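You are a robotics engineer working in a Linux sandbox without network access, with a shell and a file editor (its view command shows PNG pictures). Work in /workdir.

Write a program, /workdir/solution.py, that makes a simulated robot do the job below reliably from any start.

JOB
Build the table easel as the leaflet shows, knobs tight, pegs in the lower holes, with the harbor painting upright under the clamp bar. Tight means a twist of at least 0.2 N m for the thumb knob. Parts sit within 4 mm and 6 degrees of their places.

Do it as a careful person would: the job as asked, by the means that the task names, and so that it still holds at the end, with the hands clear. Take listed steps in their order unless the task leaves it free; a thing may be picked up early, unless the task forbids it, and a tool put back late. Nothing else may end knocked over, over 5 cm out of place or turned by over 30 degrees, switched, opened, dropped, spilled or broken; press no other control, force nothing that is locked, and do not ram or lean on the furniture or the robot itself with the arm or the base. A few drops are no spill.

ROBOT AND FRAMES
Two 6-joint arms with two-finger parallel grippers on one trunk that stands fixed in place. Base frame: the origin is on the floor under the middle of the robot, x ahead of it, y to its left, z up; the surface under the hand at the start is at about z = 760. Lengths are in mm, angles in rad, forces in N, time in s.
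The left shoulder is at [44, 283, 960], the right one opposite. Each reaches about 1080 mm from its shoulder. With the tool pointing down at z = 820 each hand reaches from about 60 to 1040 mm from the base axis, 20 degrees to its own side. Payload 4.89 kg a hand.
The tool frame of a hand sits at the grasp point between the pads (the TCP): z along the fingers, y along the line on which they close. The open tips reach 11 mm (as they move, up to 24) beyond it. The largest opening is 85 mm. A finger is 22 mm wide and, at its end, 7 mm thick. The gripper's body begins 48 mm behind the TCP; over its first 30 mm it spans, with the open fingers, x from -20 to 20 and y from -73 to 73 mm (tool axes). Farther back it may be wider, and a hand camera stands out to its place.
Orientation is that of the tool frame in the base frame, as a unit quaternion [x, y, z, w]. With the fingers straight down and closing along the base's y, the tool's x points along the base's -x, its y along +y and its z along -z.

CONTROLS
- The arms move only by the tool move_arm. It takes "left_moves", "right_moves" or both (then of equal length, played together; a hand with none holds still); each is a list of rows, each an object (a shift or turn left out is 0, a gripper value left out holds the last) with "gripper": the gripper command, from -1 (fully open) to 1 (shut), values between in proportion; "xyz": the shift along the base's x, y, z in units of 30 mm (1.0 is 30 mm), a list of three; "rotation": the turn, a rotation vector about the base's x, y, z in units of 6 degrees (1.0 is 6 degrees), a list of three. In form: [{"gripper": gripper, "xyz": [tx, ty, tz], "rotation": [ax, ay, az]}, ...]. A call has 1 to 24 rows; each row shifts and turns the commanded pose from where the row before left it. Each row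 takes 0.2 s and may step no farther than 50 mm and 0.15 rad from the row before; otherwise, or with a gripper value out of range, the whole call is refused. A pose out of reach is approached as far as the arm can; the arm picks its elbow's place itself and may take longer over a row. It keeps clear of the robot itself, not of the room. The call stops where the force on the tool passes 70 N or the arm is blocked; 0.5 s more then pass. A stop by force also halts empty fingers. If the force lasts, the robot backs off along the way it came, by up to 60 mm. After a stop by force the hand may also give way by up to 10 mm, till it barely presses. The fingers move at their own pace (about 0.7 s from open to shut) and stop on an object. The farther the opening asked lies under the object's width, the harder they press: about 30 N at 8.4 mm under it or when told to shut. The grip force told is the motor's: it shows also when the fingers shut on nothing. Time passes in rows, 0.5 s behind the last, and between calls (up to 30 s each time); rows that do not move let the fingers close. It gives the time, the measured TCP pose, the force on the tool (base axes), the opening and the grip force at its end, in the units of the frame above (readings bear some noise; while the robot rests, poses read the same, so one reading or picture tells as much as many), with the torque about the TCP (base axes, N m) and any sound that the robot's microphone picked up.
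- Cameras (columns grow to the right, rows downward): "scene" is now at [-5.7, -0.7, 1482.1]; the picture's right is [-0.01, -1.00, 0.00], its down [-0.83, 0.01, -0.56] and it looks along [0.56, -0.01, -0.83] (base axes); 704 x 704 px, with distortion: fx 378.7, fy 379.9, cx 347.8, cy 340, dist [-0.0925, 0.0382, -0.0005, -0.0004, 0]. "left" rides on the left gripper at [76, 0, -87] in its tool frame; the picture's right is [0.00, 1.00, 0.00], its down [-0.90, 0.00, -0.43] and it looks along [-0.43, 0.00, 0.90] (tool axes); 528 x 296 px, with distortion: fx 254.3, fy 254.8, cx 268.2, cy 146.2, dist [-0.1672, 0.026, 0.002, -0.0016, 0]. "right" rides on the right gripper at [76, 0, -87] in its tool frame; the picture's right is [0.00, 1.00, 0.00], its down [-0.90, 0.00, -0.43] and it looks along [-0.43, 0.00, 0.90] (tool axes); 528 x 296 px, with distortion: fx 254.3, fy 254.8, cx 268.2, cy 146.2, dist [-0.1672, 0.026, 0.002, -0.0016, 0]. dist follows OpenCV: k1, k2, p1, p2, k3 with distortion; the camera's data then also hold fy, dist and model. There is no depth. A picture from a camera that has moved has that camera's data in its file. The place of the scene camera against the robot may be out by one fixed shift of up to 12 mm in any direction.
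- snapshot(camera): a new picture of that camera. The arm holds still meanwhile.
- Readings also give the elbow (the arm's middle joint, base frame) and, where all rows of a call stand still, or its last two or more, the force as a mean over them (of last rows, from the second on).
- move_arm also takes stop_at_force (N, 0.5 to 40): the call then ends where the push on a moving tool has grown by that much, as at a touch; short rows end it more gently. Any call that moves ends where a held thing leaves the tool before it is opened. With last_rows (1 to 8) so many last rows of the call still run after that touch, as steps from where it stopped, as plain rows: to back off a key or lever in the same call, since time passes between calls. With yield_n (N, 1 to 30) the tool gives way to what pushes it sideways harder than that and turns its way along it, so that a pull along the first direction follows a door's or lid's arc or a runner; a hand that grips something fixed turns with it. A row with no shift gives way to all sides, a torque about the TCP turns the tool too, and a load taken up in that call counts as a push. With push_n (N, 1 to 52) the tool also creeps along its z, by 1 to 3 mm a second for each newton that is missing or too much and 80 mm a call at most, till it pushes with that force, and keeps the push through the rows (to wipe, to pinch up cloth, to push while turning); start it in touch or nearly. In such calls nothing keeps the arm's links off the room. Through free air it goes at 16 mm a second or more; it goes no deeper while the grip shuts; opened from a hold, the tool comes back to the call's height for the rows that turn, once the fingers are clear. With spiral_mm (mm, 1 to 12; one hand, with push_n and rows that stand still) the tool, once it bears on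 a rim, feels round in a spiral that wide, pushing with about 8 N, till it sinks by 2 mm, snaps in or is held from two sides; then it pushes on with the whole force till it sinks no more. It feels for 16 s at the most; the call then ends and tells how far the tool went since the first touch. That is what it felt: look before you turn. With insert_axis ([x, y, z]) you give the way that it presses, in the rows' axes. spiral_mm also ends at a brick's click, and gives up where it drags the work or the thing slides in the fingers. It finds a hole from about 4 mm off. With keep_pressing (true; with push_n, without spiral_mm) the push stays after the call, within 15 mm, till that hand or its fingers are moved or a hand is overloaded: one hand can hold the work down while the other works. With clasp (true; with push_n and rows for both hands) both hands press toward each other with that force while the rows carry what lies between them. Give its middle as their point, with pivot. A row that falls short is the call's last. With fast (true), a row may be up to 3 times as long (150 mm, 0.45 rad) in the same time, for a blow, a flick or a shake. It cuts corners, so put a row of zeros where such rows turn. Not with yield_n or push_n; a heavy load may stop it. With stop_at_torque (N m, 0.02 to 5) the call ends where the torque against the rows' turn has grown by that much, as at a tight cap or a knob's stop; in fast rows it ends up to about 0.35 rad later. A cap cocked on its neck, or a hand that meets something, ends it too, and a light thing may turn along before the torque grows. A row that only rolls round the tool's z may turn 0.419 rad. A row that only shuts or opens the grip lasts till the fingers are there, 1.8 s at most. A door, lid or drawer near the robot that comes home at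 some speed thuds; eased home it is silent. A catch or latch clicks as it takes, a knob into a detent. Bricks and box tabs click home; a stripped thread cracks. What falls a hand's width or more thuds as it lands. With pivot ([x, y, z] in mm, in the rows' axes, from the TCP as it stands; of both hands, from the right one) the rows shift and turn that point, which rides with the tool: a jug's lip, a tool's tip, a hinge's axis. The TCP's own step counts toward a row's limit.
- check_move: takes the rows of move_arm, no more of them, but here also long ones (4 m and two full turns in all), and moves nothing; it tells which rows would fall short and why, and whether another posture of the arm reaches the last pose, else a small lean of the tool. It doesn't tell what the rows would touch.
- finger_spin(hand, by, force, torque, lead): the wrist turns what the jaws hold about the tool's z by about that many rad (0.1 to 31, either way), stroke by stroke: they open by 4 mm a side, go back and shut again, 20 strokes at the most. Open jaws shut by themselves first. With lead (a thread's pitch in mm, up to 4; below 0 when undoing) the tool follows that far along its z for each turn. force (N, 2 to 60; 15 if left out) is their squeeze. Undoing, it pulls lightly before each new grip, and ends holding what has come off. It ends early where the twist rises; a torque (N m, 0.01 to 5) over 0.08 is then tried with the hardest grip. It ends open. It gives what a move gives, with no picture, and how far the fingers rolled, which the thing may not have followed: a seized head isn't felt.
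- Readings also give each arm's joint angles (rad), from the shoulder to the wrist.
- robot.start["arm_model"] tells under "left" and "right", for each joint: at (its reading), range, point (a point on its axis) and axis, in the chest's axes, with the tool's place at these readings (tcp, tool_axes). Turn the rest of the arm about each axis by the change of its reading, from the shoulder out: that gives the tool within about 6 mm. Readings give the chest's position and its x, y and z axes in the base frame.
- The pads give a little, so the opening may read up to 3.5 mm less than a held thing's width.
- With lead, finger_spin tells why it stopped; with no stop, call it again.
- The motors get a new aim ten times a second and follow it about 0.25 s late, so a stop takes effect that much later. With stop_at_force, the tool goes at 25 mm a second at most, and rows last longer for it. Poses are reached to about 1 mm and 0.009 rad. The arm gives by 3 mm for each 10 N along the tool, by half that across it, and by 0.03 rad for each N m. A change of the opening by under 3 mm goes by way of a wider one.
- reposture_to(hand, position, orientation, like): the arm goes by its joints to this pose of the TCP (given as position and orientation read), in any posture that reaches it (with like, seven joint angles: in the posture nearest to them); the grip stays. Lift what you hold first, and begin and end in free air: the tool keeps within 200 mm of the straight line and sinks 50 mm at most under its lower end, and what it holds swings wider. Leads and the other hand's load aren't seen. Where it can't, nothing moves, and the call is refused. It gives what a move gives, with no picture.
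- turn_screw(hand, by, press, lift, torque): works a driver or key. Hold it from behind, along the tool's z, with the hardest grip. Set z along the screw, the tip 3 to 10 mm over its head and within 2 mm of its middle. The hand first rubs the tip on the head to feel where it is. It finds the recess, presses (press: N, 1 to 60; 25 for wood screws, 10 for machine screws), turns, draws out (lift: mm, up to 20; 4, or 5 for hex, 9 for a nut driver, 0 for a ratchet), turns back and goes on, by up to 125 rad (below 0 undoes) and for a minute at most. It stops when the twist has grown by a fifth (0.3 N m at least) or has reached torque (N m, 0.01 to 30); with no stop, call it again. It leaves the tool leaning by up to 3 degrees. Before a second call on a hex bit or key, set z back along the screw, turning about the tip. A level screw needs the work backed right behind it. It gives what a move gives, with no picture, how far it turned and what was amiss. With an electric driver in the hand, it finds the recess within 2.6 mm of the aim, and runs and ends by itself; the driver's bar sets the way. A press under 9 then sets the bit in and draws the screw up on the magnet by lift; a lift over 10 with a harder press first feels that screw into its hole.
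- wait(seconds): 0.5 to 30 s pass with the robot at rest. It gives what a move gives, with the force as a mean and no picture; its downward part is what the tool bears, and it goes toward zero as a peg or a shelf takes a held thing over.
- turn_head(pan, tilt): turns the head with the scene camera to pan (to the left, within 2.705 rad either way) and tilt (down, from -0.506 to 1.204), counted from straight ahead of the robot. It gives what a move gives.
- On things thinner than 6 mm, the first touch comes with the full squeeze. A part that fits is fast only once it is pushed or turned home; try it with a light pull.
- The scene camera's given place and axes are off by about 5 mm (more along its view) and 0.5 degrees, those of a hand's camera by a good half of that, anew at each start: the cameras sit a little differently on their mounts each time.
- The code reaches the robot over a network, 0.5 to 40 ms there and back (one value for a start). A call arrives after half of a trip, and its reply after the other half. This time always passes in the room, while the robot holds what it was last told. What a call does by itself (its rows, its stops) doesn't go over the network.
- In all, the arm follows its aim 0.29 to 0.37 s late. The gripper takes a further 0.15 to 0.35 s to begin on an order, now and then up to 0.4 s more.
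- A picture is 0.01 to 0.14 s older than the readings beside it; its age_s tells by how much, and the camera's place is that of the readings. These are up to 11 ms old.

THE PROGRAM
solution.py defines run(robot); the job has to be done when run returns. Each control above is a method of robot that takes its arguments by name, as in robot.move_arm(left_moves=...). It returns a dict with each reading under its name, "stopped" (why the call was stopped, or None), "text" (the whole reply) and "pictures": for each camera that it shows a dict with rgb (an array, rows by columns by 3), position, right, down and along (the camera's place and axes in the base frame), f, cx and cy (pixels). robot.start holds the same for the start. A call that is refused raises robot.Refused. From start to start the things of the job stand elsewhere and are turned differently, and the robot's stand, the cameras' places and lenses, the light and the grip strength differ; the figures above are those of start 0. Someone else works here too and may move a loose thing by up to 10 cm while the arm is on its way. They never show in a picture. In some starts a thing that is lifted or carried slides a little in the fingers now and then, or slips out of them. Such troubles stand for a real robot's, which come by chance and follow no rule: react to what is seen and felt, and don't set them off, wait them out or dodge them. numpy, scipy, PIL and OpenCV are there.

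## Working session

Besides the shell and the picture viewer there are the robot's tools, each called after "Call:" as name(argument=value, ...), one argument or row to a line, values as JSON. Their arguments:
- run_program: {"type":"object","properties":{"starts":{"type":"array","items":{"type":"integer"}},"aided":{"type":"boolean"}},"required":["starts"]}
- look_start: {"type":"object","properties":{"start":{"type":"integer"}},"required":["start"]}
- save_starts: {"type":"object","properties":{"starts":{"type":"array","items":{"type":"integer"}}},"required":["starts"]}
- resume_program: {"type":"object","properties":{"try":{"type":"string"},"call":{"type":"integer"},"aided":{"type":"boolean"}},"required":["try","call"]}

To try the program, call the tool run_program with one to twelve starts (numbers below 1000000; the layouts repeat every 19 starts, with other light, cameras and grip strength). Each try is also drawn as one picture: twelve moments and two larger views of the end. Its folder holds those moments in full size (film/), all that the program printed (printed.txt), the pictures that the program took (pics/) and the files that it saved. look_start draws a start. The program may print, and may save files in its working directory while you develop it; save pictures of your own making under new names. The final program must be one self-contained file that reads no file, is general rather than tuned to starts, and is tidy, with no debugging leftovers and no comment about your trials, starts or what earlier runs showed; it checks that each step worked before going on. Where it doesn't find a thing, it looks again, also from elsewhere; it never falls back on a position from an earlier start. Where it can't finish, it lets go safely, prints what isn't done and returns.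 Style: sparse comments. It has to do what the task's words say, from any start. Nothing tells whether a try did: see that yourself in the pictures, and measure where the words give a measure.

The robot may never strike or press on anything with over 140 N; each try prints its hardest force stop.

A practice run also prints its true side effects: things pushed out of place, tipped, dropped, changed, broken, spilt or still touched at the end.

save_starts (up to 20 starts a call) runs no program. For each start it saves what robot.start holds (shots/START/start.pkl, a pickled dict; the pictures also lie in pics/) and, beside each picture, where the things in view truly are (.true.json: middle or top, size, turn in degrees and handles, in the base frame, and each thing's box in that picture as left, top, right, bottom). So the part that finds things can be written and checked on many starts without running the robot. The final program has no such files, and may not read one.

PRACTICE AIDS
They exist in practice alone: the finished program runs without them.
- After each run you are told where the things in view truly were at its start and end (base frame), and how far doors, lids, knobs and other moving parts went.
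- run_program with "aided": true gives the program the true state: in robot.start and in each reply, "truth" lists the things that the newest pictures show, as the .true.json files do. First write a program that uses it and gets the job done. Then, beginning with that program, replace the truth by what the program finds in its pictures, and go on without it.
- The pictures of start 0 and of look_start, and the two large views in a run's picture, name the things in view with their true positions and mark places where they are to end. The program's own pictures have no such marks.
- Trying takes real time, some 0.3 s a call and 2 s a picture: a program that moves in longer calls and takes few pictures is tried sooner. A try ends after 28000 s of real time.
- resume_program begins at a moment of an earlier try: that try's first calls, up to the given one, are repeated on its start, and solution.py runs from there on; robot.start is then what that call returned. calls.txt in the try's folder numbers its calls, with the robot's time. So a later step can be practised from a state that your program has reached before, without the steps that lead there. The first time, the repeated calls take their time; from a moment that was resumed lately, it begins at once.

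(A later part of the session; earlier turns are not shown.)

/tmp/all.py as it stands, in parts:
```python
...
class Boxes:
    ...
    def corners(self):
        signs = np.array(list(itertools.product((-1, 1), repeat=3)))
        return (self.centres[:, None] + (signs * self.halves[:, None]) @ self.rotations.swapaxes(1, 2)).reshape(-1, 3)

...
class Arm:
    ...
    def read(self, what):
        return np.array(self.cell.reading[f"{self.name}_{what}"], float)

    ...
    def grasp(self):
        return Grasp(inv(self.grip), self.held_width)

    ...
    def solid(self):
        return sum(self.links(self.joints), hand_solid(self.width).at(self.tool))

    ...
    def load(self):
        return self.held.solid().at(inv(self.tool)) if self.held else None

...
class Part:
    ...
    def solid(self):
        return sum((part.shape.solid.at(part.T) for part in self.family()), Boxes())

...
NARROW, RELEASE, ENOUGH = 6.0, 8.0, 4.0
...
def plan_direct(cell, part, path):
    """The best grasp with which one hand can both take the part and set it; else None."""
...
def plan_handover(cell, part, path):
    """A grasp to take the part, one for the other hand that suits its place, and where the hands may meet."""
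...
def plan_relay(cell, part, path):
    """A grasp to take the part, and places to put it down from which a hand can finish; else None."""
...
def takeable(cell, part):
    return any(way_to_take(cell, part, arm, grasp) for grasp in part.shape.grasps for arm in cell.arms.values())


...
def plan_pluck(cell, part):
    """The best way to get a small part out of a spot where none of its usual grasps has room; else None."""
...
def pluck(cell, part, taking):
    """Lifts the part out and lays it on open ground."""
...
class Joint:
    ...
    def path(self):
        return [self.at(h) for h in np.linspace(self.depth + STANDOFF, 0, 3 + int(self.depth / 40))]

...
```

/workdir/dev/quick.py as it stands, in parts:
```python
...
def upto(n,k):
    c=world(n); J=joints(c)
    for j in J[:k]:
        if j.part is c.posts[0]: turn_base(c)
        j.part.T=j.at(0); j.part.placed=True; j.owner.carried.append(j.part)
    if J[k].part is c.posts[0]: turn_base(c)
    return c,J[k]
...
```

```bash
cd /workdir && cat dev/p8_grasp.py
```

```text
# ---------------------------------------------------------------- choosing grasps

NARROW, RELEASE, ENOUGH = 6.0, 8.0, 4.0
Choice = collections.namedtuple("Choice", "worth arm grasp symmetry")


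def lowest(values):
    """The least of the slacks, or the first that is too small."""
    least = 9.0
    for value in values:
        least = min(least, value)
        if least < ENOUGH:
            break
    return least


def taking_slack(arm, T, grasp, things, leeway):
    tool = T @ grasp.T if grasp.scoop is None else shifted(T @ grasp.scoop, 1.5 * Z)
    if tool[2, 2] > 0.35:
        return -100.0
    width = grasp.width + grasp.opening
    stations = [(tool, width), (tool, grasp.width), (backed(tool, 25), width), (backed(tool, 60), 85),
                (shifted(tool, 50 * Z), grasp.width)]
    return lowest(arm.slack(T, things, w) + leeway for T, w in stations)


def setting_slack(arm, path, grasp, things, leeway=0.0):
    tools = [T @ grasp.T for T in path]
    stations = [(backed(tools[-1], d), grasp.width + RELEASE) for d in (0, 30, 60)]
    return lowest(arm.slack(T, things, w) + leeway for T, w in stations + [(T, grasp.width) for T in tools[:-1]])


def best_symmetry(arm, part, grasp, slack, T):
    """The way round that suits the arm best, for a part that looks the same in several."""
    options = []
    for S in part.shape.symmetries:
        room = slack(S)
        if room >= ENOUGH:
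            q = arm.chain.solve(T @ S @ (grasp.T if grasp.scoop is None else grasp.scoop))
            strain = 0.6 if q is None else 0.3 * abs(q[5]) + 2 * max(0.0, 0.6 - arm.chain.margin(q))
            options.append(Choice(room / 5 - strain - 0.005 * max(0.0, -arm.side * T[1, 3]), arm, grasp, S))
    return max(options, key=lambda choice: choice.worth, default=None)


def failures(part, arm, grasp):
    return sum(hand is arm and np.less(gap(T, grasp.T), (15, 20)).all() for hand, T in part.failures)


def way_to_take(cell, part, arm, grasp):
    things = cell.obstacles(without=[part]) + arm.other.parked
    for opening, drawback in ((grasp.opening, 0.0), (NARROW, 2.0))[:2 if grasp.scoop is None else 1]:
        tried = grasp._replace(opening=opening)
        if hand_slack(grasp.T, part.shape.solid, grasp.width + opening) >= 2:
            choice = best_symmetry(arm, part, tried,
                                   lambda S: taking_slack(arm, part.T @ S, tried, things, part.leeway), part.T)
            if choice:
                return choice._replace(worth=choice.worth - drawback - failures(part, arm, grasp))
    return None


def way_to_set(cell, part, arm, grasp, path):
    if part.shape is KNOB and grasp.T[2, 2] > -0.95:
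        return None
    things, leeway = cell.obstacles(without=[part]) + arm.other.parked, ENOUGH / 2 if arm.held is part else 0.0
    return best_symmetry(arm, part, grasp._replace(scoop=None),
                         lambda S: setting_slack(arm, [T @ S for T in path], grasp, things, leeway), path[-1])


def plan_direct(cell, part, path):
    """The best grasp with which one hand can both take the part and set it; else None."""
    best, best_worth = None, -np.inf
    for grasp, arm in itertools.product(part.shape.grasps, cell.arms.values()):
        if 3.4 - grasp.cost < best_worth:
            break
        taking = way_to_take(cell, part, arm, grasp)
        setting = taking and way_to_set(cell, part, arm, grasp, path)
        if setting and taking.worth + setting.worth - grasp.cost > best_worth:
            best, best_worth = taking, taking.worth + setting.worth - grasp.cost
    return best


def hands_slack(first, second):
    """The room between two hands on one part, while one comes and the other goes."""
    return lowest(hand_slack(backed(a.T, d), hand_solid(round(b.width)).at(b.T), a.width + RELEASE)
                  for a, b in ((first, second), (second, first)) for d in (0, 25, 60))


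def meeting_places(cell, part, giver, first, second):
    """Poses of the part in the air at which both arms can hold it, best first."""
    things, arms, options = cell.obstacles(without=[part]), (giver, giver.other), []
    random = np.random.default_rng(0)
    for rotation in Rotation.random(2500, random).as_matrix():
        T = lying(part.shape, apply(cell.leaflet.T, random.uniform([-380, -225, 100], [380, -110, 330])), rotation)
        tools = T @ first.T, T @ second.T
        if all(tool[2, 2] < 0.35 and tool[0, 2] > -0.5 for tool in tools):
            joints = [arm.chain.solve(tool) for arm, tool in zip(arms, tools)]
            margin = min(0.6, *(arm.chain.margin(q) for arm, q in zip(arms, joints)))
            if margin > 0.25:
                strain = (T[2, 3] - TABLE) / 600 + gap(T, part.T)[0] / 1500 + 0.05 * sum(abs(q[5]) for q in joints)
                options.append((margin - strain, T, joints))
    places = []
    for _, T, joints in sorted(options, key=lambda option: -option[0]):
        if len(places) < 4 and part.shape.solid.at(T).distance(things) > 30:
            links = [sum(arm.links(q), Boxes()).grown(18) for arm, q in zip(arms, joints)]
            if lowest(arm.slack(backed(T @ grasp.T, d), things.grown(18) + other, 85) for d in (0, 70)
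                      for arm, grasp, other in zip(arms, (first, second), links[::-1])) > 8:
                places.append(T)
    return places


def plan_handover(cell, part, path):
    """A grasp to take the part, one for the other hand that suits its place, and where the hands may meet."""
    pairs, grasps = [], part.shape.grasps
    for giver in cell.arms.values():
        if cell.holder(part):
            takings = [Choice(0.0, giver, giver.grasp, np.eye(4))] if giver.held else []
        else:
            takings = filter(None, (way_to_take(cell, part, giver, grasp) for grasp in grasps))
        settings = filter(None, (way_to_set(cell, part, giver.other, grasp, path)
                                 for grasp in grasps if grasp.scoop is None))
        for taking, setting in itertools.product(takings, settings):
            worth = taking.worth + setting.worth - taking.grasp.cost - setting.grasp.cost
            for S in part.shape.symmetries[::max(1, len(part.shape.symmetries) // 4)]:
                pairs.append((worth, taking, setting.grasp._replace(T=S @ setting.grasp.T)))
    pairs.sort(key=lambda pair: -pair[0])
    roomy = ((worth + room / 5, taking, second) for worth, taking, second in pairs
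             if (room := hands_slack(taking.grasp, second)) >= ENOUGH)
    for _, taking, second in sorted(itertools.islice(roomy, 30), key=lambda pair: -pair[0])[:10]:
        places = meeting_places(cell, part, taking.arm, taking.grasp, second)
        if places:
            return taking, second, places
    return None


def plan_relay(cell, part, path):
    """A grasp to take the part, and places to put it down from which a hand can finish; else None."""
    grasps, arms, here, things = part.shape.grasps, cell.arms.values(), part.T, cell.obstacles(without=[part])
    takings = filter(None, (way_to_take(cell, part, arm, grasp) for grasp in grasps for arm in arms))
    suited = [(arm, grasp) for arm in arms
              for grasp in itertools.islice((g for g in grasps if way_to_set(cell, part, arm, g, path)), 4)]
    for taking in sorted(takings, key=lambda choice: choice.grasp.cost - choice.worth)[:4]:
        rotations, places = resting_rotations(part.shape, inv(taking.grasp.T), 1), []
        for T in itertools.islice(free_places(cell, part, rotations[:3], vec(cell.base.middle[0], 0, TABLE), 16), 200):
            part.T = T
            if (len(places) < 3 and setting_slack(taking.arm, [shifted(T, 45 * Z), T], taking.grasp, things) >= ENOUGH
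                    and any(way_to_take(cell, part, arm, grasp) for arm, grasp in suited)):
                places.append(T)
            part.T = here
        if places:
            return taking, places
    return None


def free_places(cell, part, rotations, near, room):
    """Poses in which the part would lie free on the table, on a board or on the back of the base, nearest first."""
    table = pose(vec(*cell.leaflet.T[:2, 3], TABLE), turn(Z, heading(cell.leaflet.T[:3, 0])))
    surfaces = [(table, (-560, 560), (-300 if part is cell.base else -275, -15))]
    if part is not cell.base:
        surfaces.append((cell.base.T, (-130, 130), (20, 86)))
        surfaces += [(T @ pose(8 * Z), (-140, 140), (-117, 117)) for T in cell.boards]
    spots = [(spot, frame, x, y) for frame, x, y in surfaces
             for spot in apply(frame, level_grid(x, y, 0, 11.0).reshape(-1, 3))]
    things, solid = cell.obstacles(without=[part], table=False), part.solid().at(inv(part.T))
    spots.sort(key=lambda spot: np.linalg.norm(spot[0] - near))
    for (spot, frame, x, y), rotation in itertools.product(spots, rotations):
        T = lying(part.shape, spot, rotation)
        corners = solid.at(inv(frame) @ T).corners()
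        low, high = corners.min(0), corners.max(0)
        if x[0] < low[0] and high[0] < x[1] and y[0] < low[1] and high[1] < y[1]:
            space = box((low[0] - room, high[0] + room), (low[1] - room, high[1] + room), (3, 70), frame)
            if space.distance(things, 1.0) > 0:
                yield shifted(T, -low[2] * Z)


def resting_rotations(shape, grip, attitudes=2):
    """The ways to lay a held part down, those first in which the hand comes most nearly from above."""
    options = []
    for attitude, yaw in itertools.product(shape.attitudes[:attitudes], range(0, 360, 45)):
        rotation = min((turn(Z, yaw) @ attitude @ S[:3, :3] for S in shape.symmetries),
                       key=lambda R: R[2] @ grip[2, :3])
        tool = rotation @ grip[:3, :3].T
        options.append((tool[2, 2] + 0.2 * tool[0, 0], rotation))
    return [rotation for _, rotation in sorted(options, key=lambda option: option[0])[:6]]


# ---------------------------------------------------------------- taking and putting down

STEADY, SLID = (1.2, 0.4, 1.2, 0.4, 0.7, 0.4), (3, 0.6, 3, 0.7, 5, 0.7)
LEANS = [np.eye(3)] + [turn(axis, lean) for lean in (20, 40) for axis in (X, -X, Y, -Y)]


def check_grip(arm, views):
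    """Measures how the part lies in the hand."""
    part, pad = arm.held, inv(arm.grip) @ pose((0, 0, 15))
    starts = [np.eye(4)] + [small(np.r_[x, 0, z, 0, np.radians(tilt), 0]) for x, z, tilt in (
        (0, 6, 0), (6, 0, 0), (-6, 0, 0), (0, 0, 8), (0, 0, -8))]
    fit = Fit(part, part.T, views, STEADY, (6, 3, 2.5), pad)
    slid = max((Fit(part, part.T @ pad @ D @ inv(pad), views, SLID, (12, 6, 3, 2.5), pad) for D in starts),
               key=lambda fit: fit.merit)
    if slid.merit > fit.merit + 15 + 0.03 * fit.length:
        log("slid", fit.merit, slid.merit)
        fit = slid
    log("grip", part.name, fit, part.T)
    if fit.good:
        arm.grip = inv(arm.tool) @ fit.T
        part.move(fit.T)
        if part.shape is PAINTING and upside_down(part.T, views):
            arm.grip, part.T = arm.grip @ HALF_TURN, part.T @ HALF_TURN
            raise Trouble("the painting is held upside down")


def stays_put(cell, arm, part):
    """A last look before the fingers get near; tells whether the part is still there."""
    fit = Fit(part, part.T, cell.snap(arm), (0.7, 0.7, 0.4, 0.7, 0.7, 0.7), (6, 3, 2.5))
    log("last look", part.name, fit, part.T)
    if fit.good:
        part.move(fit.T)
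    return not fit.refuted


def pinch(arm, part, grasp):
    """Brings the fingers around the part and shuts them; tells whether they hold it as meant."""
    tool = part.T @ grasp.T
    arm.settle(backed(tool, 28))
    stopped = arm.slide(28 * tool[:3, 2], 2.5, stop_at_force=4.0)
    log("descent", stopped and "stopped", gap(arm.tool, tool))
    if gap(arm.tool, tool)[0] > 3.0:
        return False
    if stopped:
        arm.slide(-1.5 * tool[:3, 2])
    else:
        arm.settle(tool, within=0.7)
    width = arm.shut()
    log("shut", width, grasp.width, arm.read("contact_force"))
    if not max(0.8, grasp.width - grasp.give) < width < grasp.width + 2.0:
        arm.open_to(max(width, grasp.width) + grasp.opening)
        return False
    arm.held, arm.held_width = part, width
    arm.grip = shifted(inv(grasp.T), apply(inv(arm.tool), tool[:3, 3]) * (1, 0, 1))
    return True


def scoop(arm, part, grasp):
    """Slips one finger under a thin thing's edge, pinches it and swings it up; tells whether it came along."""
    tool = part.T @ grasp.scoop
    inward = unit(tool[:3, 2] * (1, 1, 0))
    arm.settle(shifted(tool, 5 * Z - 10 * inward))
    arm.slide(-7.5 * Z, 0.5, stop_at_force=2.0)
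    log("scoop down", arm.tool[:3, 3] - tool[:3, 3], arm.read("contact_force"))
    arm.slide(0.8 * Z)
    arm.slide(inward * (1.5 + (tool[:3, 3] - arm.tool[:3, 3]) @ inward), 1.0, stop_at_force=4.0)
    log("scoop in", arm.tool[:3, 3] - tool[:3, 3], arm.read("contact_force"))
    arm.shut()
    arm.slide(75 * Z + 18 * inward, 4.0)
    width = float(arm.read("width"))
    log("scoop up", width, arm.read("contact_force"))
    if width < 0.8:
        arm.open_to(SCOOP_OPENING)
        return False
    arm.held, arm.held_width, arm.grip = part, min(width, grasp.width), inv(grasp.T)
    return True


def take(cell, arm, part, grasp):
    """Takes a lying part; tells whether the hand has it."""
    meant = grasp.T if grasp.scoop is None else grasp.scoop
    arm.other.park()
    arm.open_to(85)
    arm.travel(backed(part.T @ meant, 60))
    if not stays_put(cell, arm, part):
        return False
    arm.open_to(grasp.width + grasp.opening)
    arm.glide(backed(part.T @ meant, 32))
    if stays_put(cell, arm, part) and (pinch if grasp.scoop is None else scoop)(arm, part, grasp):
        return True
    arm.slide(-45 * arm.tool[:3, 2], 8.0)
    return False


def lift(arm, height=50.0):
    """Lifts straight up, or aslant where something overhangs."""
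    things, load = arm.surroundings(), arm.load()
    up = max((lean @ Z for lean in LEANS[:5]),
             key=lambda way: min(0.0, arm.clearance(shifted(arm.tool, height * way), things, load=load)))
    arm.slide(8 * up, 3.0, stop_at_force=25.0)
    arm.slide((height - 8) * up, 12.0)


def let_go(arm):
    arm.held = None
    arm.open_to(arm.width + RELEASE + 1)
    arm.slide(-20 * arm.tool[:3, 2], 4.0, stop_at_force=10.0)
    arm.slide(-40 * arm.tool[:3, 2], 15.0)


def hand_over(cell, giver, grasp, places):
    part, taker = giver.held, giver.other
    if not giver.travel_to_any([T @ inv(giver.grip) for T in places]):
        raise Trouble(f"the {part.name} cannot be handed over")
    for _ in range(3):
        views = cell.look(taker, [part], part.middle, 200, 80)
        check_grip(giver, views + cell.snap(giver))
        taker.travel(backed(part.T @ grasp.T, 75))
        check_grip(giver, views[-1:] + cell.snap(giver, taker))
        taker.open_to(grasp.width + RELEASE + 2)
        if pinch(taker, part, grasp._replace(opening=RELEASE)):
            let_go(giver)
            return taker
        taker.slide(-70 * taker.tool[:3, 2], 8.0)
    raise Trouble(f"the {part.name} could not be handed over")


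def show_face(cell, arm):
    """Rolls over a painting that lay on its face, to see which way up it is held."""
    part = arm.held
    if not arm.travel_to_any([shifted(arm.tool, up * Z) @ pose(rotation=turn(Z, roll))
                              for up in (40, 130) for roll in (180, 150, 210, 125)]):
        raise Trouble("the painting cannot be turned over")
    check_grip(arm, cell.look(arm.other, [part], part.middle, 220, 80, 2, part.T[:3, 2]) + cell.snap(arm))
    arm.other.park()


def pick_up(cell, part, taking):
    part.T = part.T @ taking.symmetry
    face_down = part.shape is PAINTING and part.T[2, 2] < 0
    log("plan", part.name, taking.arm.name, taking.worth, taking.grasp.cost, taking.grasp.opening, taking.grasp.T)
    part.failures.append((taking.arm, taking.grasp.T))
    if not take(cell, taking.arm, part, taking.grasp):
        return False
    lift(taking.arm)
    part.failures, part.barred = [], []
    checkpoint(cell, "lifted " + part.name)
    if face_down:
        show_face(cell, taking.arm)
    return True


def fetch(cell, part, path):
    """Gets the part into a hand with a grasp that suits the path to its place; gives that hand."""
    if arm := cell.holder(part):
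        if way_to_set(cell, part, arm, arm.grasp, path):
            return arm
        if plan := plan_handover(cell, part, path):
            arm.other.park()
            return hand_over(cell, arm, *plan[1:])
        free_hands(cell)
    for _ in range(6):
        cell.inspect(part)
        part.leeway = 0.0
        if not takeable(cell, part):
            part.leeway = ENOUGH
        if len(part.failures) >= 3:
            dislodge(cell, part)
        elif taking := plan_direct(cell, part, path):
            if pick_up(cell, part, taking):
                return taking.arm
        elif plan := plan_handover(cell, part, path):
            taking, second, places = plan
            if pick_up(cell, part, taking):
                return hand_over(cell, taking.arm, second, places)
        elif plan := plan_relay(cell, part, path):
            taking, places = plan
            if pick_up(cell, part, taking):
                set_down(cell, taking.arm, places)
        else:
            dislodge(cell, part)
    raise Trouble(f"the {part.name} could not be taken")


def set_down(cell, arm, places):
    """Puts the held part down at the first of the places that the hand can reach."""
    part, grasp = arm.held, arm.grasp
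    things = cell.obstacles(without=[part])
    fingers = (pads(arm.width) + linkage(arm.width)).at(grasp.T)
    places = (shifted(T, max(0.0, TABLE + 4.5 - fingers.at(T).corners()[:, 2].min()) * Z) for T in places)
    suitable = (T for T in places if setting_slack(arm, [shifted(T, 45 * Z), T], grasp, things) >= ENOUGH)
    if not arm.travel_to_any([shifted(T @ grasp.T, 45 * Z) for T in itertools.islice(suitable, 6)]):
        raise Trouble(f"there is no place to put the {part.name} down")
    arm.slide(-54 * Z, 2.0, stop_at_force=3.0 if part.shape is not BASE else 9.0)
    let_go(arm)


def free_hands(cell, keep=None):
    """Draws the hands back from where they were stopped, and puts down what they hold but the part to keep."""
    for arm in cell.arms.values():
        part = arm.held
        if part and part is not keep:
            set_down(cell, arm, free_places(cell, part, resting_rotations(part.shape, arm.grip), part.middle, 14))
        elif not part and arm.clearance(arm.tool, cell.obstacles()) < 16:
            arm.open_to(max(arm.width, arm.held_width + RELEASE))
            arm.slide(-60 * arm.tool[:3, 2], 4.0, stop_at_force=10.0)


# ---------------------------------------------------------------- parts that lie badly

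NUDGE = 45.0


def takeable(cell, part):
    return any(way_to_take(cell, part, arm, grasp) for grasp in part.shape.grasps for arm in cell.arms.values())


def rough_grasp(part, tips):
    """The grasp with the finger tips at this pose, if the pads then meet two spots about opposite each other."""
    points = apply(inv(tips) @ part.T, part.shape.points)
    aside, _, short = points.mean(0)
    inside, around = (points[(np.abs(points[:, 0]) < 11 + more) & (points[:, 2] < more)] for more in (-1.5, 1.5))
    if len(inside) < 30 or short > 0.1:
        return None
    across = inside[:, 1]
    width, ends = np.ptp(across), (across.min(), across.max())
    first, second = (inside[np.abs(across - end) < 0.6][:, ::2] for end in ends)
    skew = np.linalg.norm(first[:, None] - second, axis=2).min()
    if width < 6 or skew > 0.4 * width or np.ptp(around[:, 1]) > width + 1.5:
        return None
    cost = 3 * skew / width + abs(aside) / 10 + angle_between(tips[:3, 2], -Z) / 40 + 1.2 / (1 - short)
    return Grasp(inv(part.T) @ tips @ pose((0, np.mean(ends), -tip_reach(width))), width, cost, give=width - 4)


def plan_pluck(cell, part):
    """The best way to get a small part out of a spot where none of its usual grasps has room; else None."""
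    def rated(poses):
        grasps = filter(None, (rough_grasp(part, tips) for tips in poses))
        for grasp, arm, opening in itertools.product(grasps, cell.arms.values(), (2 * NARROW, NARROW)):
            grasp = grasp._replace(opening=opening)
            room = taking_slack(arm, part.T, grasp, things + arm.other.parked, ENOUGH)
            worth = room / 3 + opening / 8 - grasp.cost - failures(part, arm, grasp) + arm.side * middle[1] / 600
            yield room, Choice(worth, arm, grasp, np.eye(4))

    if not part.shape.small:
        return None
    things, middle = cell.obstacles(without=[part]), apply(part.T, part.shape.points.mean(0))
    grid = itertools.product(LEANS[:5], range(0, 360, 12), range(-12, 13, 4), (5, 1.5))
    options = list(rated(pose(middle, lean @ turn(Z, yaw) @ DOWN) @ pose((x, 0, z)) for lean, yaw, x, z in grid))
    promising = sorted(options, key=lambda option: -option[0] - option[1].worth)[:20]
    changes = np.random.default_rng(0).normal(0, (1.5, 0, 1.2, 0.05, 0.05, 0.07), (40, 6))
    options += rated(part.T @ choice.grasp.T @ pose(tip_reach(choice.grasp.width) * Z) @ small(change)
                     for _, choice in promising for change in changes)
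    return max((choice for room, choice in options if room >= ENOUGH), key=lambda choice: choice.worth, default=None)


def pluck(cell, part, taking):
    """Lifts the part out and lays it on open ground."""
    rotations = resting_rotations(part.shape, inv(taking.grasp.T), 1)[:2] + [part.T[:3, :3]]
    log("pluck", part.name, taking.grasp.width, taking.worth)
    if pick_up(cell, part, taking):
        near = apply(cell.leaflet.T, (-380 * taking.arm.side, -160, 0))
        set_down(cell, taking.arm, free_places(cell, part, rotations, near, 25))


def strokes(cell, part):
    """Hands, places for their shut fingers and the directions in which they can push the part from there."""
    solid, things = part.solid(), cell.obstacles(without=[part])
    levels = solid.corners()[:, 2]
    heights = max(levels.min() + 1.5, part.middle[2] - 6), levels.max() - 5
    inward, ways = apply(cell.leaflet.T, (0, -170, 0))[0] - part.middle[0], []
    for way in (turn(Z, yaw) @ X for yaw in range(0, 360, 20)):
        overlap = max(0.0, *(-solid.at(pose(share * NUDGE * way + 2 * Z)).distance(things) for share in (0.2, 0.6, 1)))
        astray = abs(inward - NUDGE * way[0])
        if overlap < 12 and astray < max(120, abs(inward)) and all(way @ barred < 0.9 for barred in part.barred[-3:]):
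            ways.append((overlap + astray / 15, way))
    for _, way in sorted(ways, key=lambda option: option[0]):
        for height, lean, aside, arm, side in itertools.product(heights, LEANS, (0, 8, -8),
                                                                cell.arms.values(), (1, -1)):
            tool = pose(part.middle + aside * np.cross(Z, way), lean @ axes(side * way, -Z))
            tool = shifted(tool, (height - pads(0).at(tool).corners()[:, 2].min()) * Z)
            while (room := hand_solid(0).at(tool).distance(solid)) < 3:
                tool = shifted(tool, (room - 4) * way)
            head_on = pads(0).at(shifted(tool, (room + 9) * way)).distance(solid) < -2.5
            if head_on and lowest(arm.slack(backed(shifted(tool, share * NUDGE * way), back),
                                            things + arm.other.parked, 0)
                                  for share in (0, 0.5, 1.1) for back in (0, 40)) >= ENOUGH:
                yield arm, tool, way
                break


def nudge(part, arm, tool, way):
    arm.other.park()
    arm.open_to(0)
    arm.travel(backed(tool, 40))
    arm.settle(backed(tool, 15))
    if arm.slide(15 * tool[:3, 2], 1.5, stop_at_force=3.0):
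        arm.slide(Z)
    if arm.slide((NUDGE + 4) * way, 2.5, stop_at_force=2.4):
        part.barred.append(way)
    log("nudge", part.name, part.barred, arm.tool[:3, 3] - tool[:3, 3], arm.read("contact_force"))
    part.move(shifted(part.T, max(0.0, (arm.tool[:3, 3] - tool[:3, 3]) @ way - 4) * way))
    arm.slide(-3 * way)
    arm.slide(-40 * tool[:3, 2], 8.0)


def frees(cell, part, shift):
    here = part.T
    part.move(shifted(here, shift))
    free = takeable(cell, part) or plan_pluck(cell, part)
    part.move(here)
    return free


def hindrance(cell, part):
    """A loose neighbour but for which the part could be taken, or else the one that hems it in; else None."""
    gaps = {other: other.solid().distance(part.solid(), 120) for other in cell.known([part, cell.base, cell.painting])}
    neighbours = sorted((other for other in gaps if gaps[other] < 120), key=gaps.get)
    for other in neighbours:
        other.lost = True
        helps = takeable(cell, part) or plan_pluck(cell, part)
        other.lost = False
        if helps:
            return other
    return next((other for other in neighbours if gaps[other] < 25), None)


def dislodge(cell, part):
    """Changes the lie of a part that cannot be taken as it is, or moves a neighbour out of the way."""
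    log("dislodge", part.name, part.T)
    if len(part.failures) < 5 and (taking := plan_pluck(cell, part)):
        pluck(cell, part, taking)
        return
    part.failures, part.leeway = [], 0.0
    options = list(strokes(cell, part))
    stroke = next((stroke for stroke in options if frees(cell, part, NUDGE * stroke[2])), None)
    if stroke is None and (other := hindrance(cell, part)):
        cell.inspect(other)
        if plan := plan_relay(cell, other, [other.T]):
            if pick_up(cell, other, plan[0]):
                set_down(cell, plan[0].arm, plan[1])
            return
    if not options:
        raise Trouble(f"the {part.name} cannot be grasped where it lies")
    nudge(part, *(stroke or options[0]))
```

```bash
cd /workdir && cat dev/p9_job.py
```

```text
# ---------------------------------------------------------------- joining parts

STANDOFF, HOVER, TIGHT, ATTEMPTS = 42.0, 9.0, 0.35, 5
ON_TABLE, MOUNTED, WATCHED = (4, 4, 0.8, 0.1, 0.1, 2), (2, 2, 1.5, 0.3, 0.3, 0.4), (0.6, 0.6, 0.6, 0.1, 0.1, 0.15)


class Joint:
    """Where a part goes. mouth() is a frame at the place of first contact, with z along the way out."""

    def __init__(self, part, owner, guides, mouth, depth, seat=np.eye(4), span=40.0, push=8.0, play=0.4, feel=3.0):
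        self.part, self.owner, self.guides, self.mouth = part, owner, guides, mouth
        self.seat, self.depth, self.span, self.play = seat, depth, span, play
        self.feel, self.push = feel, push

    def at(self, height):
        """The part's pose at this height over its seat."""
        return self.mouth() @ pose((0, 0, height - self.depth)) @ self.seat

    def path(self):
        return [self.at(h) for h in np.linspace(self.depth + STANDOFF, 0, 3 + int(self.depth / 40))]

    def offset(self):
        return self.mouth()[:3, :3].T @ (self.part.T[:3, 3] - self.at(0)[:3, 3])

    def height(self):
        return self.offset()[2]

    def tilt(self):
        return min(gap(self.part.T @ S, self.at(0))[1] for S in self.part.shape.symmetries)

    def near(self):
        return np.hypot(*self.offset()[:2]) < 15 and self.height() < self.depth + STANDOFF + 15

    def engaged(self):
        return np.hypot(*self.offset()[:2]) < 4.0 and self.height() < self.depth - 1 and self.tilt() < 9

    def home(self):
        return self.engaged() and abs(self.height()) < 2.6 and abs(self.offset()[0]) < 3.0

    def pivot(self, guide):
        """A frame with the guide's axes at the mouth."""
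        return pose(apply(inv(guide.T), self.mouth()[:3, 3]))

    def focus(self):
        return self.mouth()[:3, 3] + 30 * Z * (self.part.shape is PAINTING)

    def side(self):
        """The direction from which the joint is best seen."""
        return self.mouth()[:3, :3] @ (-Y if self.part.shape is PAINTING else Z)

    def look(self, cell, arm, parts):
        return cell.look(arm, parts, self.focus(), 170 + self.span / 2, self.span, 2, self.side())


def measure(cell, joint):
    """Takes the exact place of what the part is to be joined to; where that is hidden, the base tells it."""
    for _ in range(2):
        arm = cell.free_arm(joint.part.middle)
        arm.other.park()
        views = joint.look(cell, arm, joint.guides)
        base_seen = cell.track(cell.base, views, ON_TABLE)
        if all([base_seen if guide is cell.base else cell.track(guide, views, MOUNTED, joint.pivot(guide))
                for guide in joint.guides]):
            return
        cell.inspect(cell.base)


def bring(cell, joint, arm):
    """Carries the part to a stand over its place, and brings the other hand's camera there to watch."""
    part, watcher = joint.part, arm.other
    watcher.park()
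    choice = way_to_set(cell, part, arm, arm.grasp, joint.path())
    if choice is None:
        raise Trouble(f"the {part.name} cannot be brought to its place with this grasp")
    arm.grip = arm.grip @ inv(choice.symmetry)
    part.T = arm.tool @ arm.grip
    tools = [T @ inv(arm.grip) for T in joint.path()]
    arm.travel(tools[0])
    swept = sum((arm.solid_at(T) + arm.load().at(T) for T in tools + [backed(tools[-1], 60)]), Boxes())
    near = joint.at(joint.depth + HOVER)
    here, part.T, tool = part.T, near, near @ inv(arm.grip)
    spots = cell.viewpoints(watcher, joint.guides + [part], joint.focus(), 170 + joint.span / 2, joint.span,
                            [(tool @ MOUNT)[:3, 3]], swept, arm.solid_at(tool), joint.side())
    part.T = here
    watcher.open_to(85)
    watcher.travel_to_any(spots)


def align(cell, joint, arm):
    """Comes nearer as both cameras confirm the part and its place; tells whether the place is still there."""
    planned = None
    for _ in range(6):
        if planned is None or max(gap(planned, arm.grip)) > 4:
            bring(cell, joint, arm)
            planned = arm.grip
        else:
            arm.settle(joint.at(joint.depth + HOVER) @ inv(arm.grip), joint.mouth()[:3, 3], 0.8)
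        views, before = cell.snap(arm, arm.other), joint.offset()
        check_grip(arm, views)
        fits = [Fit(guide, guide.T, views, WATCHED, (6, 3, 2.5), joint.pivot(guide)) for guide in joint.guides]
        for guide, fit in zip(joint.guides, fits):
            log("still", guide.name, fit, guide.T)
            if fit.good:
                guide.move(fit.T)
        if not any(fit.good for fit in fits) and Fit(cell.base, cell.base.T, views, MOUNTED, (4, 2.5)).refuted:
            return False
        surprise = np.linalg.norm(joint.offset() - before)
        log("align", surprise, joint.offset() - joint.depth * Z, joint.tilt())
        if joint.height() < joint.depth + 2 * HOVER and surprise < 1.2:
            break
    return True


def trials(joint, arm, pitch):
    """Holds the part just over its mouth: first at the middle, then at spots on two rings around that."""
    mouth = joint.mouth()
    for ring, count in ((0, 1), (1, 6), (2, 10)):
        for k in range(count):
            aside = mouth[:3, :3] @ turn(Z, 360 * k / count) @ X * ring * pitch
            arm.settle(shifted(joint.at(joint.depth + 2.5), aside) @ inv(arm.grip), mouth[:3, 3], 0.45)
            yield mouth[:3, 2]
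            arm.slide(mouth[:3, 2] * (joint.depth + 2.5 - joint.height()), 2.0)


def enter(joint, arm):
    """Feels the part into the mouth of its place; tells whether it went in."""
    way = min(joint.depth, 7.0)
    for out in trials(joint, arm, 1.0):
        arm.slide(-out * (joint.height() - joint.depth + way), 0.8, stop_at_force=joint.feel)
        log("enter", joint.offset() - joint.depth * Z, arm.read("contact_force"), arm.read("ft_torque"))
        if joint.height() < joint.depth - way + 2.5:
            return True
    return False


def catch_thread(joint, arm):
    """Turns the knob on the end of its stud till a light pull no longer lifts it; tells whether it has caught."""
    arm.other.park()
    for out in trials(joint, arm, 1.4):
        met = arm.slide(-out * (joint.height() - 1), 0.7, stop_at_force=2.0)
        log("touch", met and "stopped", joint.offset(), arm.read("contact_force"))
        if met:
            axis, start = pose(joint.part.middle), arm.aim
            degrees = min(110.0, np.degrees(arm.joints[5] - arm.chain.limits[5, 0]) - 10)
            arm.play([axis @ pose(rotation=turn(out, -angle)) @ inv(axis) @ start
                      for angle in np.linspace(0, degrees, 15)[1:]], push_n=4.0)
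            arm.aim, before = arm.tool, joint.height()
            arm.slide(5 * out, 0.7, stop_at_force=3.0)
            log("pull", before, joint.offset(), arm.read("contact_force"), arm.read("ft_torque"))
            if joint.height() < before + 2:
                return True
    return False


def drive(joint, arm):
    """Slides the part home, giving way to the side where it binds; tells whether it was felt to arrive."""
    out = joint.mouth()[:3, 2]
    for push in joint.push * np.linspace(1, 2, 5):
        stopped = joint.height() > 8 and arm.slide(-out * (joint.height() - 6), 3.0, stop_at_force=push)
        stopped = stopped or arm.slide(-out * (joint.height() + 8), 0.9, stop_at_force=push)
        log("home", stopped and "stopped", joint.offset(), arm.read("contact_force"), arm.read("ft_torque"))
        if not stopped or joint.height() < 3:
            return bool(stopped)
        force = arm.read("contact_force")
        arm.slide(2 * out + np.clip(0.35 * (force - out * (force @ out)), -1.5, 1.5))
    return False


def screw(cell, joint, arm):
    """Turns the knob down its stud; tells whether the twist rose to tight at the bottom."""
    seat, arm.held = arm.tool[2, 3] - joint.height(), None
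    arm.open_to(arm.width + RELEASE)
    arm.settle(pose(vec(*joint.part.middle[:2], arm.tool[2, 3]), axes(arm.tool[:3, 1], -Z)))
    for _ in range(4):
        reply = cell.call("finger_spin", hand=arm.name, by=20.0, torque=TIGHT, lead=1.0)
        log("spin", reply["stopped"], reply["text"].split("fingers rolled")[-1][:9].strip(), arm.tool[:3, 3], arm.tool[2, 3] - seat)
        arm.aim = arm.tool
        if reply["stopped"]:
            break
    tight = "twist" in (reply["stopped"] or "") and arm.tool[2, 3] < seat + 4
    joint.part.T = joint.at(0)
    arm.slide(40 * Z)
    return tight


def finish(cell, joint, arm):
    """Takes a part that has begun to enter the rest of the way and lets go; tells whether it was felt to be home."""
    if joint.part.shape is KNOB:
        return screw(cell, joint, arm)
    felt = drive(joint, arm)
    let_go(arm)
    return felt


def attach(cell, joint, arm):
    aligned = align(cell, joint, arm)
    checkpoint(cell, "aligned " + joint.part.name)
    if aligned and (catch_thread if joint.part.shape is KNOB else enter)(joint, arm):
        return finish(cell, joint, arm)
    arm.other.park()
    arm.glide(joint.path()[0] @ inv(arm.grip), 8.0)
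    raise Trouble(f"the {joint.part.name} did not go in" if aligned else "the easel has moved")


def follow_up(cell, joint):
    """Takes hold again of a part that stopped short of its seat, and finishes it."""
    part = joint.part
    taking = plan_direct(cell, part, [part.T, joint.at(0)])
    if taking is None:
        raise Trouble(f"the {part.name} is stuck out of reach")
    part.T = part.T @ taking.symmetry
    return take(cell, taking.arm, part, taking.grasp) and finish(cell, joint, taking.arm)


def seated(cell, joint, felt):
    """Looks whether the part is in its place; it counts as lost if it is not on the way there either."""
    part, views = joint.part, cell.snap(*cell.arms.values())
    about, spread = inv(joint.at(0)) @ joint.mouth(), (1.0 + joint.play, 1.5, 3, *[joint.play] * 3)
    for again in (False, True):
        if again:
            arm = cell.free_arm(part.middle)
            arm.other.park()
            views = joint.look(cell, arm, [part]) if part.shape in (POST, PAINTING) else cell.look(
                arm, [part], part.middle, 170 + joint.span / 2, 2 * joint.span)
            cell.track(cell.base, views, ON_TABLE)
        fit = max((Fit(part, joint.at(height), views, spread, (8, 4, 2.5), about)
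                   for height in np.arange(0, joint.depth, 5)), key=lambda fit: fit.merit)
        log("seat", part.name, fit, joint.at(0))
        if fit.good or (again and felt and not fit.refuted):
            part.lost = False
            part.move(fit.T if fit.good else joint.at(0))
            log("result", joint.offset(), joint.tilt())
            if joint.home():
                return True
    part.lost = part.lost or not fit.good
    return False


def attempt_joint(cell, joint):
    """One attempt at the joint, from wherever the part now is; tells whether it is done."""
    part = joint.part
    if part.lost and part.shape is not KNOB and joint.near() and seated(cell, joint, False):
        return True
    if part.lost:
        cell.refind(part)
    if cell.holder(part) is None and joint.engaged():
        felt = follow_up(cell, joint)
    else:
        measure(cell, joint)
        felt = attach(cell, joint, fetch(cell, part, joint.path()))
    return seated(cell, joint, felt) and (felt or part.shape is not KNOB)


def mount(cell, joint):
    part = joint.part
    for attempt in range(ATTEMPTS):
        try:
            if attempt:
                free_hands(cell, keep=part if attempt % 2 or part is cell.painting else None)
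            if attempt_joint(cell, joint):
                part.placed = True
                joint.owner.carried.append(part)
                return
        except Trouble as trouble:
            print(f"Trying again: {trouble}.")
    raise Trouble(f"the {part.name} is not in its place")


def face_front(cell):
    """Turns the base, by the rail that is screwed to it, till its front can be worked on."""
    base, home = cell.base, apply(cell.leaflet.T, (0, -165, 0))
    rotations = [turn(Z, yaw) @ cell.leaflet.T[:3, :3] for yaw in (0, -10, 10)]
    for _ in range(ATTEMPTS):
        if angle_of(base.T[:3, :3].T @ rotations[0]) < 25 and np.linalg.norm(base.middle - home) < 90:
            return
        try:
            places = list(itertools.islice(free_places(cell, base, rotations, home, 8), 12))
            if not places:
                return
            set_down(cell, fetch(cell, base, [shifted(places[0], 45 * Z), places[0]]), places)
        except Trouble as trouble:
            print(f"Trying again: {trouble}.")
            free_hands(cell)
        cell.inspect(base)


def along_posts(cell, height):
    """A frame midway between the posts, this far from their lower ends."""
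    left, right = sorted(cell.posts, key=lambda post: apply(inv(cell.rail.T), post.middle)[0])
    ends = [apply(post.T, height * Z) for post in (left, right)]
    z = unit(left.T[:3, 2] + right.T[:3, 2])
    return pose(np.mean(ends, 0), axes(np.cross(z, ends[1] - ends[0]), z))


def peg_hole(cell, post):
    front = -post.T[:3, 1] * np.sign(post.T[:3, 1] @ cell.rail.T[:3, 1])
    return pose(apply(post.T, PEG_HOLE * Z) + 7 * front, axes(post.T[:3, 2], front))


def joints(cell):
    """The leaflet's steps in their order."""
    base, rail, posts = cell.base, cell.rail, cell.posts

    def on(part, frame):
        return lambda: part.T @ frame

    def tops():
        return along_posts(cell, POST_LENGTH)

    def shelf():
        return along_posts(cell, PAINTING_AT) @ pose((0, -8.5, 0), turn(X, 15)) @ pose(8 * Z)

    steps = [Joint(rail, base, [base], on(base, pose(STUD_HEIGHT * Z)), STUD_HEIGHT, span=125)]
    studs = sorted((vec(side * STUD_X, 0, STUD_HEIGHT) for side in (1, -1)),
                   key=lambda stud: -abs(apply(base.T, stud)[1]))
    knobs = sorted(cell.knobs, key=lambda knob: np.linalg.norm(knob.middle - apply(base.T, studs[0])))
    for knob, stud in zip(knobs, studs):
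        steps.append(Joint(knob, rail, [base], on(base, pose(stud)), STUD_HEIGHT - FLANGE, span=60))
    for post, side in zip(posts, (1, -1)):
        socket = on(rail, MOUTH @ pose(side * POST_X * X))
        steps.append(Joint(post, rail, [rail], socket, SOCKET_DEPTH, push=13, feel=9))
    for peg, post in zip(cell.pegs, posts):
        hole = functools.partial(peg_hole, cell, post)
        steps.append(Joint(peg, post, [post], hole, 24, pose(24 * Z, turn(X, -90)), push=4, play=2))
    upright = pose(rotation=turn(X, -15)) @ pose(51 * Z, turn(X, 90))
    return steps + [
        Joint(cell.ledge, rail, posts, tops, POST_LENGTH - LEDGE_AT, span=70, push=6, play=1.5),
        Joint(cell.painting, rail, posts, shelf, 8, upright, span=90, push=2.5, play=2),
        Joint(cell.clamp, rail, posts, tops, POST_LENGTH - CLAMP_AT, span=70, push=4, play=1.5),
        Joint(cell.top, rail, posts, tops, TOP_DEPTH, span=70, push=10, play=1.5)]


def review(cell):
    """A last look at the whole easel from both sides; a part that is plainly not in its place is not done."""
    views = []
    for arm in cell.arms.values():
        arm.other.park()
        views += cell.look(arm, cell.parts[1:], cell.ledge.middle, 300, 200, 1, -cell.rail.T[:3, 1])
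    cell.track(cell.base, views, ON_TABLE)
    for part in (*cell.knobs, *cell.pegs, cell.ledge, cell.painting, cell.clamp, cell.top):
        fit = Fit(part, part.T, views, MOUNTED, (4, 2.5))
        log("review", part.name, fit, part.T)
        part.placed &= fit.length < 50 or fit.support > 0.6 * fit.proof
    cell.painting.placed &= not upside_down(cell.painting.T, views)


def withdraw(cell):
    for step in (functools.partial(free_hands, cell), *(arm.park for arm in cell.arms.values())):
        try:
            step()
        except Trouble as trouble:
            print(f"While withdrawing: {trouble}.")


def run(robot):
    cell = Cell(robot)
    try:
        if not restore(cell):
            cell.survey()
        for joint in joints(cell):
            if not joint.part.placed:
                checkpoint(cell, joint.part.name)
                if joint.part is cell.posts[0]:
                    face_front(cell)
                mount(cell, joint)
        checkpoint(cell, "end")
        review(cell)
    except Exception as cause:
        print(f"Giving up: {cause}.")
    withdraw(cell)
    missing = [part.name for part in cell.parts[1:] if not part.placed]
    print("Not in place: " + ", ".join(missing) + "." if missing else "The easel is built.")
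```

```bash
cd /workdir && cat > /tmp/t96.py <<'EOF'
import sys
sys.argv=['x','/tmp/y3.pkl','[:0]','/tmp/zz.pkl']
exec(open('/workdir/dev/t_rescue.py').read())
L=pickle.load(open('/tmp/y3.pkl','rb'))
seed,n,k,T=L[0]
c,j=upto(n,k); p=j.part; p.T=T
np.set_printoptions(precision=2,suppress=True)
print(p.T)
for i in range(3):
    p.leeway=0
    tk=takeable(c,p); print('takeable',tk)
    if not tk: p.leeway=ENOUGH; print(' with leeway',takeable(c,p))
    print('direct',bool(plan_direct(c,p,j.path())),'handover',bool(plan_handover(c,p,j.path())),'relay',bool(plan_relay(c,p,j.path())))
    t=plan_pluck(c,p); print('pluck',t.arm.name,t.grasp.width,t.worth)
    pluck(c,p,t); print(p.T, p.solid().corners()[:,2].min())
EOF
OMP_NUM_THREADS=1 timeout 500 python /tmp/t96.py 2>&1 | tail -50; sed -n 1,200p dev/quick.py
```

```text
Counter()
[[ -0.98  -0.12   0.17 768.35]
 [  0.17   0.02   0.99   3.88]
 [ -0.13   0.99   0.   792.62]
 [  0.     0.     0.     1.  ]]
takeable False
 with leeway False
direct False handover False relay False
pluck left 24.620654925372385 2.728184598769511
   set down knob [809. 478. 828.]
[[ -0.98  -0.12   0.17 806.96]
 [  0.17   0.02   0.99 467.97]
 [ -0.13   0.99   0.   782.62]
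 [  0.     0.     0.     1.  ]] 768.0
takeable True
direct False handover False relay False
pluck left 29.01766297061468 5.058897705304707
   set down knob [809. 478. 828.]
[[ -0.98  -0.12   0.17 806.96]
 [  0.17   0.02   0.99 467.97]
 [ -0.13   0.99   0.   782.62]
 [  0.     0.     0.     1.  ]] 768.0000000000001
takeable True
direct False handover False relay False
pluck left 29.017662970614687 5.058897705304681
   set down knob [809. 478. 828.]
[[ -0.98  -0.12   0.17 806.96]
 [  0.17   0.02   0.99 467.97]
 [ -0.13   0.99   0.   782.62]
 [  0.     0.     0.     1.  ]] 767.9999999999999
__name__='quick'
exec(open('/workdir/dev/dry.py').read())
def upto(n,k):
    c=world(n); J=joints(c)
    for j in J[:k]:
        if j.part is c.posts[0]: turn_base(c)
        j.part.T=j.at(0); j.part.placed=True; j.owner.carried.append(j.part)
    if J[k].part is c.posts[0]: turn_base(c)
    return c,J[k]
def turn_base(c):
    base, home = c.base, apply(c.leaflet.T, (0, -165, 0))
    rotations = [turn(Z, yaw) @ c.leaflet.T[:3, :3] for yaw in (0, -10, 10)]
    if angle_of(base.T[:3, :3].T @ rotations[0]) < 25 and np.linalg.norm(base.middle - home) < 90: return
    base.move(next(free_places(c, base, rotations, home, 8)))
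def why(c,arm,tool,width,without):
    q=arm.chain.solve(tool)
    if q is None: return 'no ik'
    obs={'table':box((380, 1500), (-1000, 1000), (TABLE - 100, TABLE)),'fix':c.fixtures,'leaf':LEAFLET.solid.grown(4).at(c.leaflet.T),
      'behind':box((-900, 900), (55, 700), (0, 28)).at(c.leaflet.T),'far':box((-900, 900), (190, 700), (0, 400)).at(c.leaflet.T)}
    for i,p in enumerate(c.known(without)): obs[p.name+str(i)]=p.shape.solid.at(p.T)
    up,fo,w1,w2=arm.links(q); out=['margin %.2f'%arm.chain.margin(q),'self %.0f'%HOUSING.at(tool).distance(fo+up)]
    for n,b,lim in (('pads',pads(round(width)).at(tool),2),('link',linkage(round(width)).at(tool),6),('hous',HOUSING.at(tool),6),('fore',fo,16),('w1',w1,16),('w2',w2,16)):
        for k,o in obs.items():
            d=b.distance(o)
            if d<lim: out.append('%s-%s %.1f'%(n,k,d))
    return ' | '.join(out)
```

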